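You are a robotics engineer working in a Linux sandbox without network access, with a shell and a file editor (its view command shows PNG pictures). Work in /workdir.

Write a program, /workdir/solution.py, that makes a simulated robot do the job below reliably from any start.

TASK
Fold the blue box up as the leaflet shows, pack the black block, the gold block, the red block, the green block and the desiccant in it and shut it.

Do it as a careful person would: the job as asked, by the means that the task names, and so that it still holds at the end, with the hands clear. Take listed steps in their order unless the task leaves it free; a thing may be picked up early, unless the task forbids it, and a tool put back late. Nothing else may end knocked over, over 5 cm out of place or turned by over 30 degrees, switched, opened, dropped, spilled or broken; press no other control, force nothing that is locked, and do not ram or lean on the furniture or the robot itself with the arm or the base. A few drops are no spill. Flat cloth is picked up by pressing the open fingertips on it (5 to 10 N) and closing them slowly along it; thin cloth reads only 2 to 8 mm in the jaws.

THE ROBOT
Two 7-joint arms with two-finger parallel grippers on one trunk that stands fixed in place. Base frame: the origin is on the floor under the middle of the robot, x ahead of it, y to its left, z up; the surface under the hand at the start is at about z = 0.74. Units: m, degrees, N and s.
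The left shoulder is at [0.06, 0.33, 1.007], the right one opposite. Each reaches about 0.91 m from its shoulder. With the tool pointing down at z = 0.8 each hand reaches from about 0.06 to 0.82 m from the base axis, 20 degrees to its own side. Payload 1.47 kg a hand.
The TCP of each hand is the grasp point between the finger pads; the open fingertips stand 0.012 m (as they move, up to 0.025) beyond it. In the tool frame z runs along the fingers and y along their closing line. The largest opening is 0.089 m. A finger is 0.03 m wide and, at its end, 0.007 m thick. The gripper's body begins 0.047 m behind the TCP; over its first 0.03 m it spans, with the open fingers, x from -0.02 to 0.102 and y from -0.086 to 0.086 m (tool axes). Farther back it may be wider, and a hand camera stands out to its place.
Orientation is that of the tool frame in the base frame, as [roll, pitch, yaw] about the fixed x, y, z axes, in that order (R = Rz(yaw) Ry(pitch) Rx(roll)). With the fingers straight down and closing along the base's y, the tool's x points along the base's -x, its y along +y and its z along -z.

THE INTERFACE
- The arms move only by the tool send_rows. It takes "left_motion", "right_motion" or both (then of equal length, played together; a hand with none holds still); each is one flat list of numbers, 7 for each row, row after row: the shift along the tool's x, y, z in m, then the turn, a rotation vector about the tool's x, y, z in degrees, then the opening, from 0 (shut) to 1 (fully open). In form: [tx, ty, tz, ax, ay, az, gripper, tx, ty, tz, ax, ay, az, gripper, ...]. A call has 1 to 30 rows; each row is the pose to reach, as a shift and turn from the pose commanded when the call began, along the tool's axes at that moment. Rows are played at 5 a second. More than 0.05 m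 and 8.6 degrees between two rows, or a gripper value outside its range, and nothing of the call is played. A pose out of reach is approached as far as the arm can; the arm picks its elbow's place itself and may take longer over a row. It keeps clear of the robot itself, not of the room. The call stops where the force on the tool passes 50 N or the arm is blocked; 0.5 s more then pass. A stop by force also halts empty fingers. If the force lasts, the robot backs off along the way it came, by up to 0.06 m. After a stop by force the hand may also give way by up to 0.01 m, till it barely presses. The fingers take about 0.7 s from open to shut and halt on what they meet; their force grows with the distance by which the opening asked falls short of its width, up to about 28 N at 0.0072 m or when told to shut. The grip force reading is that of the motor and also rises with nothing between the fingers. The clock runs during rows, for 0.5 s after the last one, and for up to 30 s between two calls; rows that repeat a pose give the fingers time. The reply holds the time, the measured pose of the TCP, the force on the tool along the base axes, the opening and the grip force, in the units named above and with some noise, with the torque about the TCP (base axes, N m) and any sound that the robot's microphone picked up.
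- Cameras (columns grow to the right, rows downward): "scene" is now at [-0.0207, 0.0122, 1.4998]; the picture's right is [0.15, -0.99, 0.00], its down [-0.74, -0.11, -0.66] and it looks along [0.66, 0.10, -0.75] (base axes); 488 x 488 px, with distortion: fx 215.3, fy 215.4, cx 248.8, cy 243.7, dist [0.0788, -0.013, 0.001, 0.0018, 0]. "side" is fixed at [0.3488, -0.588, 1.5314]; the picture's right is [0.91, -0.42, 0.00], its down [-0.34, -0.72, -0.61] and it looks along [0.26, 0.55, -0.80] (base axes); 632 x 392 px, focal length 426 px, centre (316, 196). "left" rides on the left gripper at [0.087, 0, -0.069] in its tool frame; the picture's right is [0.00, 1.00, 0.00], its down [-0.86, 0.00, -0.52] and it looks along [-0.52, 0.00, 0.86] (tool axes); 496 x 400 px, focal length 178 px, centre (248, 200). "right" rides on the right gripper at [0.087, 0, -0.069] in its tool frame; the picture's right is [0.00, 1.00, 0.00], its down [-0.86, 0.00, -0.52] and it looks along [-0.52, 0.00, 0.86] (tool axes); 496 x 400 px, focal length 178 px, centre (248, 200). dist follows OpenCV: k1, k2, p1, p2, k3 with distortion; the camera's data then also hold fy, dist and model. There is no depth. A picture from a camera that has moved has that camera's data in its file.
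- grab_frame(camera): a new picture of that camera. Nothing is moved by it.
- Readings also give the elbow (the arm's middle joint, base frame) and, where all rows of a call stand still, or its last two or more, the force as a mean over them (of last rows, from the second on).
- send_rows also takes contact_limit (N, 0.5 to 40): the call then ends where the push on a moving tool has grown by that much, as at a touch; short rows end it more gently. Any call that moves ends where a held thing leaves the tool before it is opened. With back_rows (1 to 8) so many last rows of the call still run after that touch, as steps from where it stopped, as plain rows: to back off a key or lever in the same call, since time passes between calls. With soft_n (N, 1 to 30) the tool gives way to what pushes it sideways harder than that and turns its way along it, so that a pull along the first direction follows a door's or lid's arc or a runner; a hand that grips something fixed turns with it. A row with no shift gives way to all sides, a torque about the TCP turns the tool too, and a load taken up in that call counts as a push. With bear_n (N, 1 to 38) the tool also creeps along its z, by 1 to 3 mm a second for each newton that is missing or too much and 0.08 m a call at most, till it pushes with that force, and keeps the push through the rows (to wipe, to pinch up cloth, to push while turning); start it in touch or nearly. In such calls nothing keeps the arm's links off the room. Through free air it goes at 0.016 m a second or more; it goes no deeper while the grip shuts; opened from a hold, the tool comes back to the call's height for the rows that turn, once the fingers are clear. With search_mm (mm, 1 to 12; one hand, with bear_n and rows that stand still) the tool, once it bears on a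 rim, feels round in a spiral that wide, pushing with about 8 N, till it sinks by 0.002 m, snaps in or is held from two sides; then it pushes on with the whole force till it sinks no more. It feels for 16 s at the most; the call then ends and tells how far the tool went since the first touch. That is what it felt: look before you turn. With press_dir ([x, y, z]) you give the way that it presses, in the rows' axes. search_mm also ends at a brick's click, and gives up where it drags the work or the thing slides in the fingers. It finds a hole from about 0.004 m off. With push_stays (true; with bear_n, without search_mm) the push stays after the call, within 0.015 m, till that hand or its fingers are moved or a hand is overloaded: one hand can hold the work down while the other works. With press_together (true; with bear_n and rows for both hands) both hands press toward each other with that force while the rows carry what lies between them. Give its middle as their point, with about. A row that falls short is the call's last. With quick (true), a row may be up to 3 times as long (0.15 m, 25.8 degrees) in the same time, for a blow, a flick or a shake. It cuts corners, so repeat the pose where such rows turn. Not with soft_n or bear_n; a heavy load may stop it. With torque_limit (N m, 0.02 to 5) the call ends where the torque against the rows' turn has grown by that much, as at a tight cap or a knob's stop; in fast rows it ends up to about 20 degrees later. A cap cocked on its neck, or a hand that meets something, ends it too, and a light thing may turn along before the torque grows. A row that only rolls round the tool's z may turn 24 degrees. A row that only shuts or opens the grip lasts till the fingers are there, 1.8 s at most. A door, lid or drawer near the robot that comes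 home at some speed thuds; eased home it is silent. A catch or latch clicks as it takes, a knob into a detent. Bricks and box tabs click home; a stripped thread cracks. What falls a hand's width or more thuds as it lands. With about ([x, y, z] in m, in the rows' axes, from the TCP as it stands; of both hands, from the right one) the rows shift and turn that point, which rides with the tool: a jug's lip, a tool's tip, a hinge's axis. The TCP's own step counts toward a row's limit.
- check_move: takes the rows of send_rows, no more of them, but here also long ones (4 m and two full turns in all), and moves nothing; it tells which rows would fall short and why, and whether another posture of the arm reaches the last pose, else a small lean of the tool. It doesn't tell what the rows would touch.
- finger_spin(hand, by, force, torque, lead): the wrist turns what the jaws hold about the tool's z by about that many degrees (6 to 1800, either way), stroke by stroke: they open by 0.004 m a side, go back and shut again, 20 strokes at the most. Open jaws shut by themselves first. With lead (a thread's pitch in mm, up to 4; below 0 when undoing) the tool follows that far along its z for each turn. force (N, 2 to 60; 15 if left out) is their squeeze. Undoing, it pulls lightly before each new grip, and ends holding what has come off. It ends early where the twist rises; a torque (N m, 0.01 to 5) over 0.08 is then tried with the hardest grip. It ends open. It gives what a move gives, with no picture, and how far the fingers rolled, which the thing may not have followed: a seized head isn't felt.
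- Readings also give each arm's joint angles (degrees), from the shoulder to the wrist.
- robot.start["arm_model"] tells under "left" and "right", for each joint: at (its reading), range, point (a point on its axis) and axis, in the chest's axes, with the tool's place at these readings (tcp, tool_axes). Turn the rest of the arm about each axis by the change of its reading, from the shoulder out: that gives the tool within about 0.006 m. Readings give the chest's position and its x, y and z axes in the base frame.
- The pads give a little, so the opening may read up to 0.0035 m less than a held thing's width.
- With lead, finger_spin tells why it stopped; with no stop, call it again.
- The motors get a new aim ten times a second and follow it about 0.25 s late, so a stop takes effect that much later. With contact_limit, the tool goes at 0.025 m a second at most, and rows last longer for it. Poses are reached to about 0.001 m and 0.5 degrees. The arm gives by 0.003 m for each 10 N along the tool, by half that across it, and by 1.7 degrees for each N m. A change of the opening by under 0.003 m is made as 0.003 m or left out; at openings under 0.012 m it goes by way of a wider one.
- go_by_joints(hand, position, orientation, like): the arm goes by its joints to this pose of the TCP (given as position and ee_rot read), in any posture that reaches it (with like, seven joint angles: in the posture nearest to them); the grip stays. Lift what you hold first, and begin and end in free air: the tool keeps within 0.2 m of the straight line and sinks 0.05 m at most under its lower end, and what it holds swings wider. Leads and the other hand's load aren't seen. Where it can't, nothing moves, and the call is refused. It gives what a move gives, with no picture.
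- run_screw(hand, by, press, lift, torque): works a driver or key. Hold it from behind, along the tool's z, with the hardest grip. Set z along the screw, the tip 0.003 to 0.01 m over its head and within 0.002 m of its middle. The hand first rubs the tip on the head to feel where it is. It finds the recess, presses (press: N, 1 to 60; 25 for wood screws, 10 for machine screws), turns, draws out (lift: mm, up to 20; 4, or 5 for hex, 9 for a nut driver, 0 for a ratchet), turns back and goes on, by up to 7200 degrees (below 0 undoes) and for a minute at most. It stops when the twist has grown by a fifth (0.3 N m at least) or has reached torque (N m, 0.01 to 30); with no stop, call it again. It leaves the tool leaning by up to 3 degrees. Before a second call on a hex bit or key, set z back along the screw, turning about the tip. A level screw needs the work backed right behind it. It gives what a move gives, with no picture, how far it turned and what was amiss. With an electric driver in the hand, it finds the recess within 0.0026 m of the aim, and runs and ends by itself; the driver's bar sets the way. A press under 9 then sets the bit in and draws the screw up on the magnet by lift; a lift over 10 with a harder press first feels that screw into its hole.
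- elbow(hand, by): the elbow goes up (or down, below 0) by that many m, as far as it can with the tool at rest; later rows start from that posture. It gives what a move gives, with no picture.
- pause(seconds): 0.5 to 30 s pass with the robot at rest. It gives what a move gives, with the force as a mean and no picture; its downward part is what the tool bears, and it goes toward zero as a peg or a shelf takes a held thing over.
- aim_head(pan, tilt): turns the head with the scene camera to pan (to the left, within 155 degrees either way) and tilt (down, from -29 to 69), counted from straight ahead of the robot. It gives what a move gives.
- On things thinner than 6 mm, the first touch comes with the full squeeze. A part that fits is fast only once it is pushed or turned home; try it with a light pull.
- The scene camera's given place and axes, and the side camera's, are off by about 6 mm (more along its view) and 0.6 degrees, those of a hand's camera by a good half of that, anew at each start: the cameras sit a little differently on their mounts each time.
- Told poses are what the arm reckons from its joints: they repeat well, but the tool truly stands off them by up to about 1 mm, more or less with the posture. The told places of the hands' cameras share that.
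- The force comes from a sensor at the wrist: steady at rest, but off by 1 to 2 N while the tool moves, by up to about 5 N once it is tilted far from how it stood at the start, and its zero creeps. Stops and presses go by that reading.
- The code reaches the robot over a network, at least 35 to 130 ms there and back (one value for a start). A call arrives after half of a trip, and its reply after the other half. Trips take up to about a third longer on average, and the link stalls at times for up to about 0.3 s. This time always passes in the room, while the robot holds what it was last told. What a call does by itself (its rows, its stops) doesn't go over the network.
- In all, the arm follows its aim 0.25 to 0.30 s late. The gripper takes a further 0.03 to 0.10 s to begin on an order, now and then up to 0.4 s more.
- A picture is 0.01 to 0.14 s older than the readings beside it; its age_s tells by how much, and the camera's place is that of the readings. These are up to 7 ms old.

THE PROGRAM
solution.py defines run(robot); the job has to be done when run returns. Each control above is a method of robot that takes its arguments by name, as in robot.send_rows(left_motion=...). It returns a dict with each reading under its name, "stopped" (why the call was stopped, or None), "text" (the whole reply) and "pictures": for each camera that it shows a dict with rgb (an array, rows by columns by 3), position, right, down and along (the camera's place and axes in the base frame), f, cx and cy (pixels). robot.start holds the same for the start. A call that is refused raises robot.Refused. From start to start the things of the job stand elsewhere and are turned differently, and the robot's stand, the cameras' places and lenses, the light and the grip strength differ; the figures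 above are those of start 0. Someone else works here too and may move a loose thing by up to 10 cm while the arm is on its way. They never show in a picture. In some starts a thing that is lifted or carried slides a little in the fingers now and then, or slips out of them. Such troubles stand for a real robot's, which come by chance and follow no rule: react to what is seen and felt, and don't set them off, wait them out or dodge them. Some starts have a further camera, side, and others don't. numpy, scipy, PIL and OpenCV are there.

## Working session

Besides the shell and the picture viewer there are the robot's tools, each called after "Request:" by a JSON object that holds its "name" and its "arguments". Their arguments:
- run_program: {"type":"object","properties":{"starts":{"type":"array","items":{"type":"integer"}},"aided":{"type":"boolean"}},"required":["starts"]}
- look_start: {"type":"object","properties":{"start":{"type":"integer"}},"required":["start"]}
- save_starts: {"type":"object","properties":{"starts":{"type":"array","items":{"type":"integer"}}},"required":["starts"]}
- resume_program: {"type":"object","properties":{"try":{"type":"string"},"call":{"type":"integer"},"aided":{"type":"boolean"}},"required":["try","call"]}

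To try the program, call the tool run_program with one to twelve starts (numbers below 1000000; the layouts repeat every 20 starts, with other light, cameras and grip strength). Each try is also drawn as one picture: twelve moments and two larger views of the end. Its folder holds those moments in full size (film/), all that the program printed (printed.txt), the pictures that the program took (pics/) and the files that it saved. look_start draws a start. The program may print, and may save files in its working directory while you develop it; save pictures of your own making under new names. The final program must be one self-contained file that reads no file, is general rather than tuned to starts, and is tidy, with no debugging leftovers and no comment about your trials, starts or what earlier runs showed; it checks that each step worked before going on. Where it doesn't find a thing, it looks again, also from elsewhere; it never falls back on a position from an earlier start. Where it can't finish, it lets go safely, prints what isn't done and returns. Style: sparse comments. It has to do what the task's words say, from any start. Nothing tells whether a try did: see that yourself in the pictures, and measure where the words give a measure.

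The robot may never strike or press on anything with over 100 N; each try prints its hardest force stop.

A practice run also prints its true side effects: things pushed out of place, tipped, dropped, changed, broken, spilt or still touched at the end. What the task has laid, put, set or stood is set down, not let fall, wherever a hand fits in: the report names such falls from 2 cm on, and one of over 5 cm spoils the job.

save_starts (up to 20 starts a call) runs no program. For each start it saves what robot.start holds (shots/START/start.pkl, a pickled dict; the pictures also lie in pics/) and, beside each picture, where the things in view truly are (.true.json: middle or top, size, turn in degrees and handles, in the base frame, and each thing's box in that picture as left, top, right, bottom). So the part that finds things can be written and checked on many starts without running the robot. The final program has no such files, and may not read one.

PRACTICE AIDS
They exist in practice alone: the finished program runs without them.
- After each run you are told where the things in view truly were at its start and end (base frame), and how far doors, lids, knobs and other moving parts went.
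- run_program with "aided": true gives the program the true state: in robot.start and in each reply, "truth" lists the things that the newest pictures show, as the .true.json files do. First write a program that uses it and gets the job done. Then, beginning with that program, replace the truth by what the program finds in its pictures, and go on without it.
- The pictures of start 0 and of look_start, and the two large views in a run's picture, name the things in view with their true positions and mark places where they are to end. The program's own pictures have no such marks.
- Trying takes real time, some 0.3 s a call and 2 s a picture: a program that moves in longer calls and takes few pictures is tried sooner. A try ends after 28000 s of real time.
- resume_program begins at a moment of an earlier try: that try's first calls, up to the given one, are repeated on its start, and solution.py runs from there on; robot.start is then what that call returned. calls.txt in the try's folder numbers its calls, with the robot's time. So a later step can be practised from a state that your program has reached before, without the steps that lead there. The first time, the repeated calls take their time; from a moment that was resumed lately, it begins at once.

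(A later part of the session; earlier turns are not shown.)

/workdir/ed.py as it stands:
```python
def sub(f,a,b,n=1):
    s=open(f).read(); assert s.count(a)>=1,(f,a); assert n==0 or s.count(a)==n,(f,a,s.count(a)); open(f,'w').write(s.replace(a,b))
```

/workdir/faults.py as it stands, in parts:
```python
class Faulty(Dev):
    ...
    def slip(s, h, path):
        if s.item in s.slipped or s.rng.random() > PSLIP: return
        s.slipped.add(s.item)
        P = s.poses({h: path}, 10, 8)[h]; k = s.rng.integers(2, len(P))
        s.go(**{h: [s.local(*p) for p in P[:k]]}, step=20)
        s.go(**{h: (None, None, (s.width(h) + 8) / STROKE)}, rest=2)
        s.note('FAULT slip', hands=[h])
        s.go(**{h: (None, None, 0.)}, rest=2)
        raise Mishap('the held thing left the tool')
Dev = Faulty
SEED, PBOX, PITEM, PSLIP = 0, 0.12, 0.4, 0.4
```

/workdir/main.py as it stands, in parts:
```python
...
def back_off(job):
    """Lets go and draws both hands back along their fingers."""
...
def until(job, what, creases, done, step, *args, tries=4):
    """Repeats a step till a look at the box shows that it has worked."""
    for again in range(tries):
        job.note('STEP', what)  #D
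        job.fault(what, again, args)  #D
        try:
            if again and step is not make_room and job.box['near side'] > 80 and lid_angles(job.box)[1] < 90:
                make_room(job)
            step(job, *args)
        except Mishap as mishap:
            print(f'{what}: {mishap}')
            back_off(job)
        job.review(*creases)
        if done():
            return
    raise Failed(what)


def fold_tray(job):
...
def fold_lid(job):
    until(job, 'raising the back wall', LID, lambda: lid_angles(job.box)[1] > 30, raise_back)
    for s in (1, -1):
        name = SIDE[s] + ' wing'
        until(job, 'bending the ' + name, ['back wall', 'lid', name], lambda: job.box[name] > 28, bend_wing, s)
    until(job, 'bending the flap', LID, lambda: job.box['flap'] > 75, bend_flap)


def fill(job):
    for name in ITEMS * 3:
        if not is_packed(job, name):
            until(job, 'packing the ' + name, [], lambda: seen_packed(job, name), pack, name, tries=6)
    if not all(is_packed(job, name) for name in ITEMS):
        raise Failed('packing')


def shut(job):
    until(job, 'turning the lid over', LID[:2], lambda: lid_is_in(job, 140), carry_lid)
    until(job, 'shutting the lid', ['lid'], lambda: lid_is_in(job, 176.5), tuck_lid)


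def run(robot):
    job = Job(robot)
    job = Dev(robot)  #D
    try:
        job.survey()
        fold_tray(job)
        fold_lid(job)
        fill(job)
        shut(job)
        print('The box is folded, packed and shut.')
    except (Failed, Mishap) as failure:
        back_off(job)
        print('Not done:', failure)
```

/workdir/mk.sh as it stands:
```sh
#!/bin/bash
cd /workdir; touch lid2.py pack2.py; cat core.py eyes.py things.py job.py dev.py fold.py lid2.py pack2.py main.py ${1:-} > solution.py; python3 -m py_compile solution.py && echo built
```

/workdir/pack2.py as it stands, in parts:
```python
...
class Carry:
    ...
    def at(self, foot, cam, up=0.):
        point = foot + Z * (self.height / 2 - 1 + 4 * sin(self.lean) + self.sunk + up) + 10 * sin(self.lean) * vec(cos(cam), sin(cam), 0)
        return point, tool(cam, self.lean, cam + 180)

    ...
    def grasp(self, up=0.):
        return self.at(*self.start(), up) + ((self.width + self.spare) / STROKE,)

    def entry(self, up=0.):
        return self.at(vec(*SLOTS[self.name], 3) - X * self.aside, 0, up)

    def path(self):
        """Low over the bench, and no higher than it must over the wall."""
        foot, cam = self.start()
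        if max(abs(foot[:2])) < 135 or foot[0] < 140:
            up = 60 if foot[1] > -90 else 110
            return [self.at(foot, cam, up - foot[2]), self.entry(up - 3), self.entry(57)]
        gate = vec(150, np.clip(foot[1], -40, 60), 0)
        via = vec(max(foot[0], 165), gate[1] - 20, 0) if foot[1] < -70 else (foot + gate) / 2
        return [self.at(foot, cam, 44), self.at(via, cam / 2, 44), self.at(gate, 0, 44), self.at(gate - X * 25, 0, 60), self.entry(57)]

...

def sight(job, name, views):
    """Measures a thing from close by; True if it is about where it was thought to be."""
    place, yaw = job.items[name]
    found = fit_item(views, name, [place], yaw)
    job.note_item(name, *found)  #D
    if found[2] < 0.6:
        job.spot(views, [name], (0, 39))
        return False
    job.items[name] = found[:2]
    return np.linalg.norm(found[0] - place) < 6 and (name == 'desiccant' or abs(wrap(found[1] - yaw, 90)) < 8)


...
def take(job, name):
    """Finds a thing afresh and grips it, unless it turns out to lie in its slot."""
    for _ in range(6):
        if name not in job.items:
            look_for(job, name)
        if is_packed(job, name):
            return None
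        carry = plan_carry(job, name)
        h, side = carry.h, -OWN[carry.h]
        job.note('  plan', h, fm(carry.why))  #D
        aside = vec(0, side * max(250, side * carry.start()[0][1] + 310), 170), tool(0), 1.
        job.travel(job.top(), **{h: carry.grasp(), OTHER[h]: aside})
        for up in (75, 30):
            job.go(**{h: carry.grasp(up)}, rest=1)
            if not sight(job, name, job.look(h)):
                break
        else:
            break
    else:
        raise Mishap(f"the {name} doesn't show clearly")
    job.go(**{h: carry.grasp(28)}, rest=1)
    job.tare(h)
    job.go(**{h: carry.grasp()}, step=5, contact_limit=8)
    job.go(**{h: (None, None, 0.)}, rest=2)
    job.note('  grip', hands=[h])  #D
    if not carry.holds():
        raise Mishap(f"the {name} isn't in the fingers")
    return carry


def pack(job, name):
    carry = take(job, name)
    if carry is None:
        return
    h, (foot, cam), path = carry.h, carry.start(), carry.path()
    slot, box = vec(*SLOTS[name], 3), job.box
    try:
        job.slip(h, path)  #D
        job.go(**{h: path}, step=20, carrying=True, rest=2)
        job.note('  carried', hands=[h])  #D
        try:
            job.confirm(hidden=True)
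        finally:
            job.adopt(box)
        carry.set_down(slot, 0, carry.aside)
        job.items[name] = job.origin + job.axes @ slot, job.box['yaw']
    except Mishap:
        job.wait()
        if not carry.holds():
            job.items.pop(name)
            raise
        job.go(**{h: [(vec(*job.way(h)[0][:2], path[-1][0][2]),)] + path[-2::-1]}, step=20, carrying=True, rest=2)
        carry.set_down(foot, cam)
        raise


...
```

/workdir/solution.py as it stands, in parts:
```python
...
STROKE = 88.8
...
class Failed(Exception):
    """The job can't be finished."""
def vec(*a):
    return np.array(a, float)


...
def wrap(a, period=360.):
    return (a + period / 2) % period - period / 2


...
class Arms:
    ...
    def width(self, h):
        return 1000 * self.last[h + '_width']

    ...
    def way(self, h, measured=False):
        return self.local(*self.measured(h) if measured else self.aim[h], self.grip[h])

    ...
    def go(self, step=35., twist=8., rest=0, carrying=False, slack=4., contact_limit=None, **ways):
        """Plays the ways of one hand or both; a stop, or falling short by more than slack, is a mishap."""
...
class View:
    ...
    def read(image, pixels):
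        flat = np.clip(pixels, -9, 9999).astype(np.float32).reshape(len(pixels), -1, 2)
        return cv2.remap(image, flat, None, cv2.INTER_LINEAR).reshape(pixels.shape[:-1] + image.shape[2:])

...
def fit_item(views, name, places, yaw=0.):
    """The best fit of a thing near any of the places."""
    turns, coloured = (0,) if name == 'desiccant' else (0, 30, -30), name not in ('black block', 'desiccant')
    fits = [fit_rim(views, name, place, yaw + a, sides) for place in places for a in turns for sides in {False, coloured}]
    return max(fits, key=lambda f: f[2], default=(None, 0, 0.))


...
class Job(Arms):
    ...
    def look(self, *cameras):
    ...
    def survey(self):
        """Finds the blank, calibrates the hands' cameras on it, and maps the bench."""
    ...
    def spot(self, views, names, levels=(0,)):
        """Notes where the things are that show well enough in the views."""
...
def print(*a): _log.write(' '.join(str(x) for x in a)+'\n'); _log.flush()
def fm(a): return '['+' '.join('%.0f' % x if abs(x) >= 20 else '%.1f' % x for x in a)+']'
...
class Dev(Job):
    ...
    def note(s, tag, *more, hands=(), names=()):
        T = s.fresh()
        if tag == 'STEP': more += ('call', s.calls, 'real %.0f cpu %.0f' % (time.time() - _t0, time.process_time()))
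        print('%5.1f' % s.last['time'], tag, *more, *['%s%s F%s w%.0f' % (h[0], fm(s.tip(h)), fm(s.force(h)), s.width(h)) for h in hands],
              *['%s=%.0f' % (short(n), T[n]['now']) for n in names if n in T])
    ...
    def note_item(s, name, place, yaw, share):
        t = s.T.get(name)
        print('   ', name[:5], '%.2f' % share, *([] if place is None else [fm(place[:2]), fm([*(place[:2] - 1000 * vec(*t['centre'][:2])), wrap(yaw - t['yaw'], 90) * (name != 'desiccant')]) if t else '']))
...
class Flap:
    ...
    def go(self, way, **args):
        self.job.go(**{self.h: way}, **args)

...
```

```bash
cd /workdir && python3 - <<'E'
from ed import sub
sub('pack2.py','''def sight(job, name, views):
    """Measures a thing from close by; True if it is about where it was thought to be."""
    place, yaw = job.items[name]
    found = fit_item(views, name, [place], yaw)
    job.note_item(name, *found)  #D
    if found[2] < 0.6:
        job.spot(views, [name], (0, 39))
        return False
    job.items[name] = found[:2]
    return np.linalg.norm(found[0] - place) < 6 and (name == 'desiccant' or abs(wrap(found[1] - yaw, 90)) < 8)
''','''def sight(job, name, views, tipped=False):
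    """Measures a thing from close by; True if it is about where it was thought to be."""
    least, shift, twist = (0.35, 10, 20) if tipped else (0.6, 6, 8)
    place, yaw = job.items[name]
    found = fit_item(views, name, [place], yaw)
    job.note_item(name, *found)  #D
    if found[2] < least:
        job.spot(views, [name], (0, 39))
        return False
    job.items[name] = found[:2]
    return np.linalg.norm(found[0] - place) < shift and (name == 'desiccant' or abs(wrap(found[1] - yaw, 90)) < twist)
''')
sub('pack2.py','''    for _ in range(6):
        if name not in job.items:''','''    for tipped in (False, False, True, True, True, True):
        if name not in job.items:''')
sub('pack2.py','''        for up in (75, 30):
            job.go(**{h: carry.grasp(up)}, rest=1)
            if not sight(job, name, job.look(h)):''','''        for up in (75,) if tipped else (75, 30):
            job.go(**{h: carry.grasp(up)}, rest=1)
            if not sight(job, name, job.look(h), tipped):''')
sub('pack2.py','''        job.go(**{h: [(vec(*job.way(h)[0][:2], path[-1][0][2]),)] + path[-2::-1]}, step=20, carrying=True, rest=2)
''','''        high = 20 + max(p[2] for p, _ in path)
        job.go(**{h: [(vec(*p[:2], high), R) for p, R in (job.way(h)[:2], path[0])] + path[:1]}, step=20, carrying=True, rest=2)
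''')
sub('pack2.py','''            up = 60 if foot[1] > -90 else 110
            return [self.at(foot, cam, up - foot[2]), self.entry(up - 3), self.entry(57)]''','''            up = 64 if foot[1] > -90 else 110
            return [self.at(foot, cam, up - foot[2]), self.entry(up - 3), self.entry(61)]''')
sub('pack2.py','''self.at(gate - X * 25, 0, 60), self.entry(57)]''','''self.at(gate - X * 25, 0, 64), self.entry(61)]''')
sub('main.py','''    try:
        job.survey()
        fold_tray(job)
        fold_lid(job)
        fill(job)
        shut(job)
        print('The box is folded, packed and shut.')
    except (Failed, Mishap) as failure:
        back_off(job)
        print('Not done:', failure)
''','''    stages = {'finding the blank': Job.survey, 'folding the tray': fold_tray, 'folding the lid': fold_lid,
              'packing': fill, 'shutting the box': shut}
    for done, stage in enumerate(stages.values()):
        try:
            stage(job)
        except (Failed, Mishap) as failure:
            back_off(job)
            print(f'Gave up: {failure}. Not done:', ', '.join(list(stages)[done:]))
            return
    print('The box is folded, packed and shut.')
''')
sub('main.py','''    raise Failed(what)''','''    raise Failed(what + " didn't work")''')
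sub('main.py','''        raise Failed('packing')''','''        raise Failed('not all is in the box')''')
sub('faults.py','''        if s.item in s.slipped or s.rng.random() > PSLIP: return
''','''        if s.rng.random() < PSLIDE:
            R = s.way(h)[1]; d = R[:, 0] * (1, 1, 0) * s.rng.uniform(-5, 5) + Z * s.rng.uniform(0, 8)
            s.go(**{h: (None, None, (s.width(h) + 8) / STROKE)}, rest=2); s.shift(h, d); s.go(**{h: (None, None, 0.)}, rest=2)
            s.note('FAULT slide', fm(d))
        if s.item in s.slipped or s.rng.random() > PSLIP: return
''')
sub('faults.py','''        s.go(**{h: (None, None, 0.)}, rest=2)
        raise''','''        s.shift(h, Z * 50)
        s.go(**{h: (None, None, 0.)}, rest=2)
        raise''')
sub('faults.py','''SEED, PBOX, PITEM, PSLIP = 0, 0.12, 0.4, 0.4''','''SEED, PBOX, PITEM, PSLIP, PSLIDE = 1, 0.0, 0.1, 0.3, 0.4''')
E
./mk.sh faults.py && python3 -c "import ast;ast.parse(open('solution.py').read())"
```

```text
built
```

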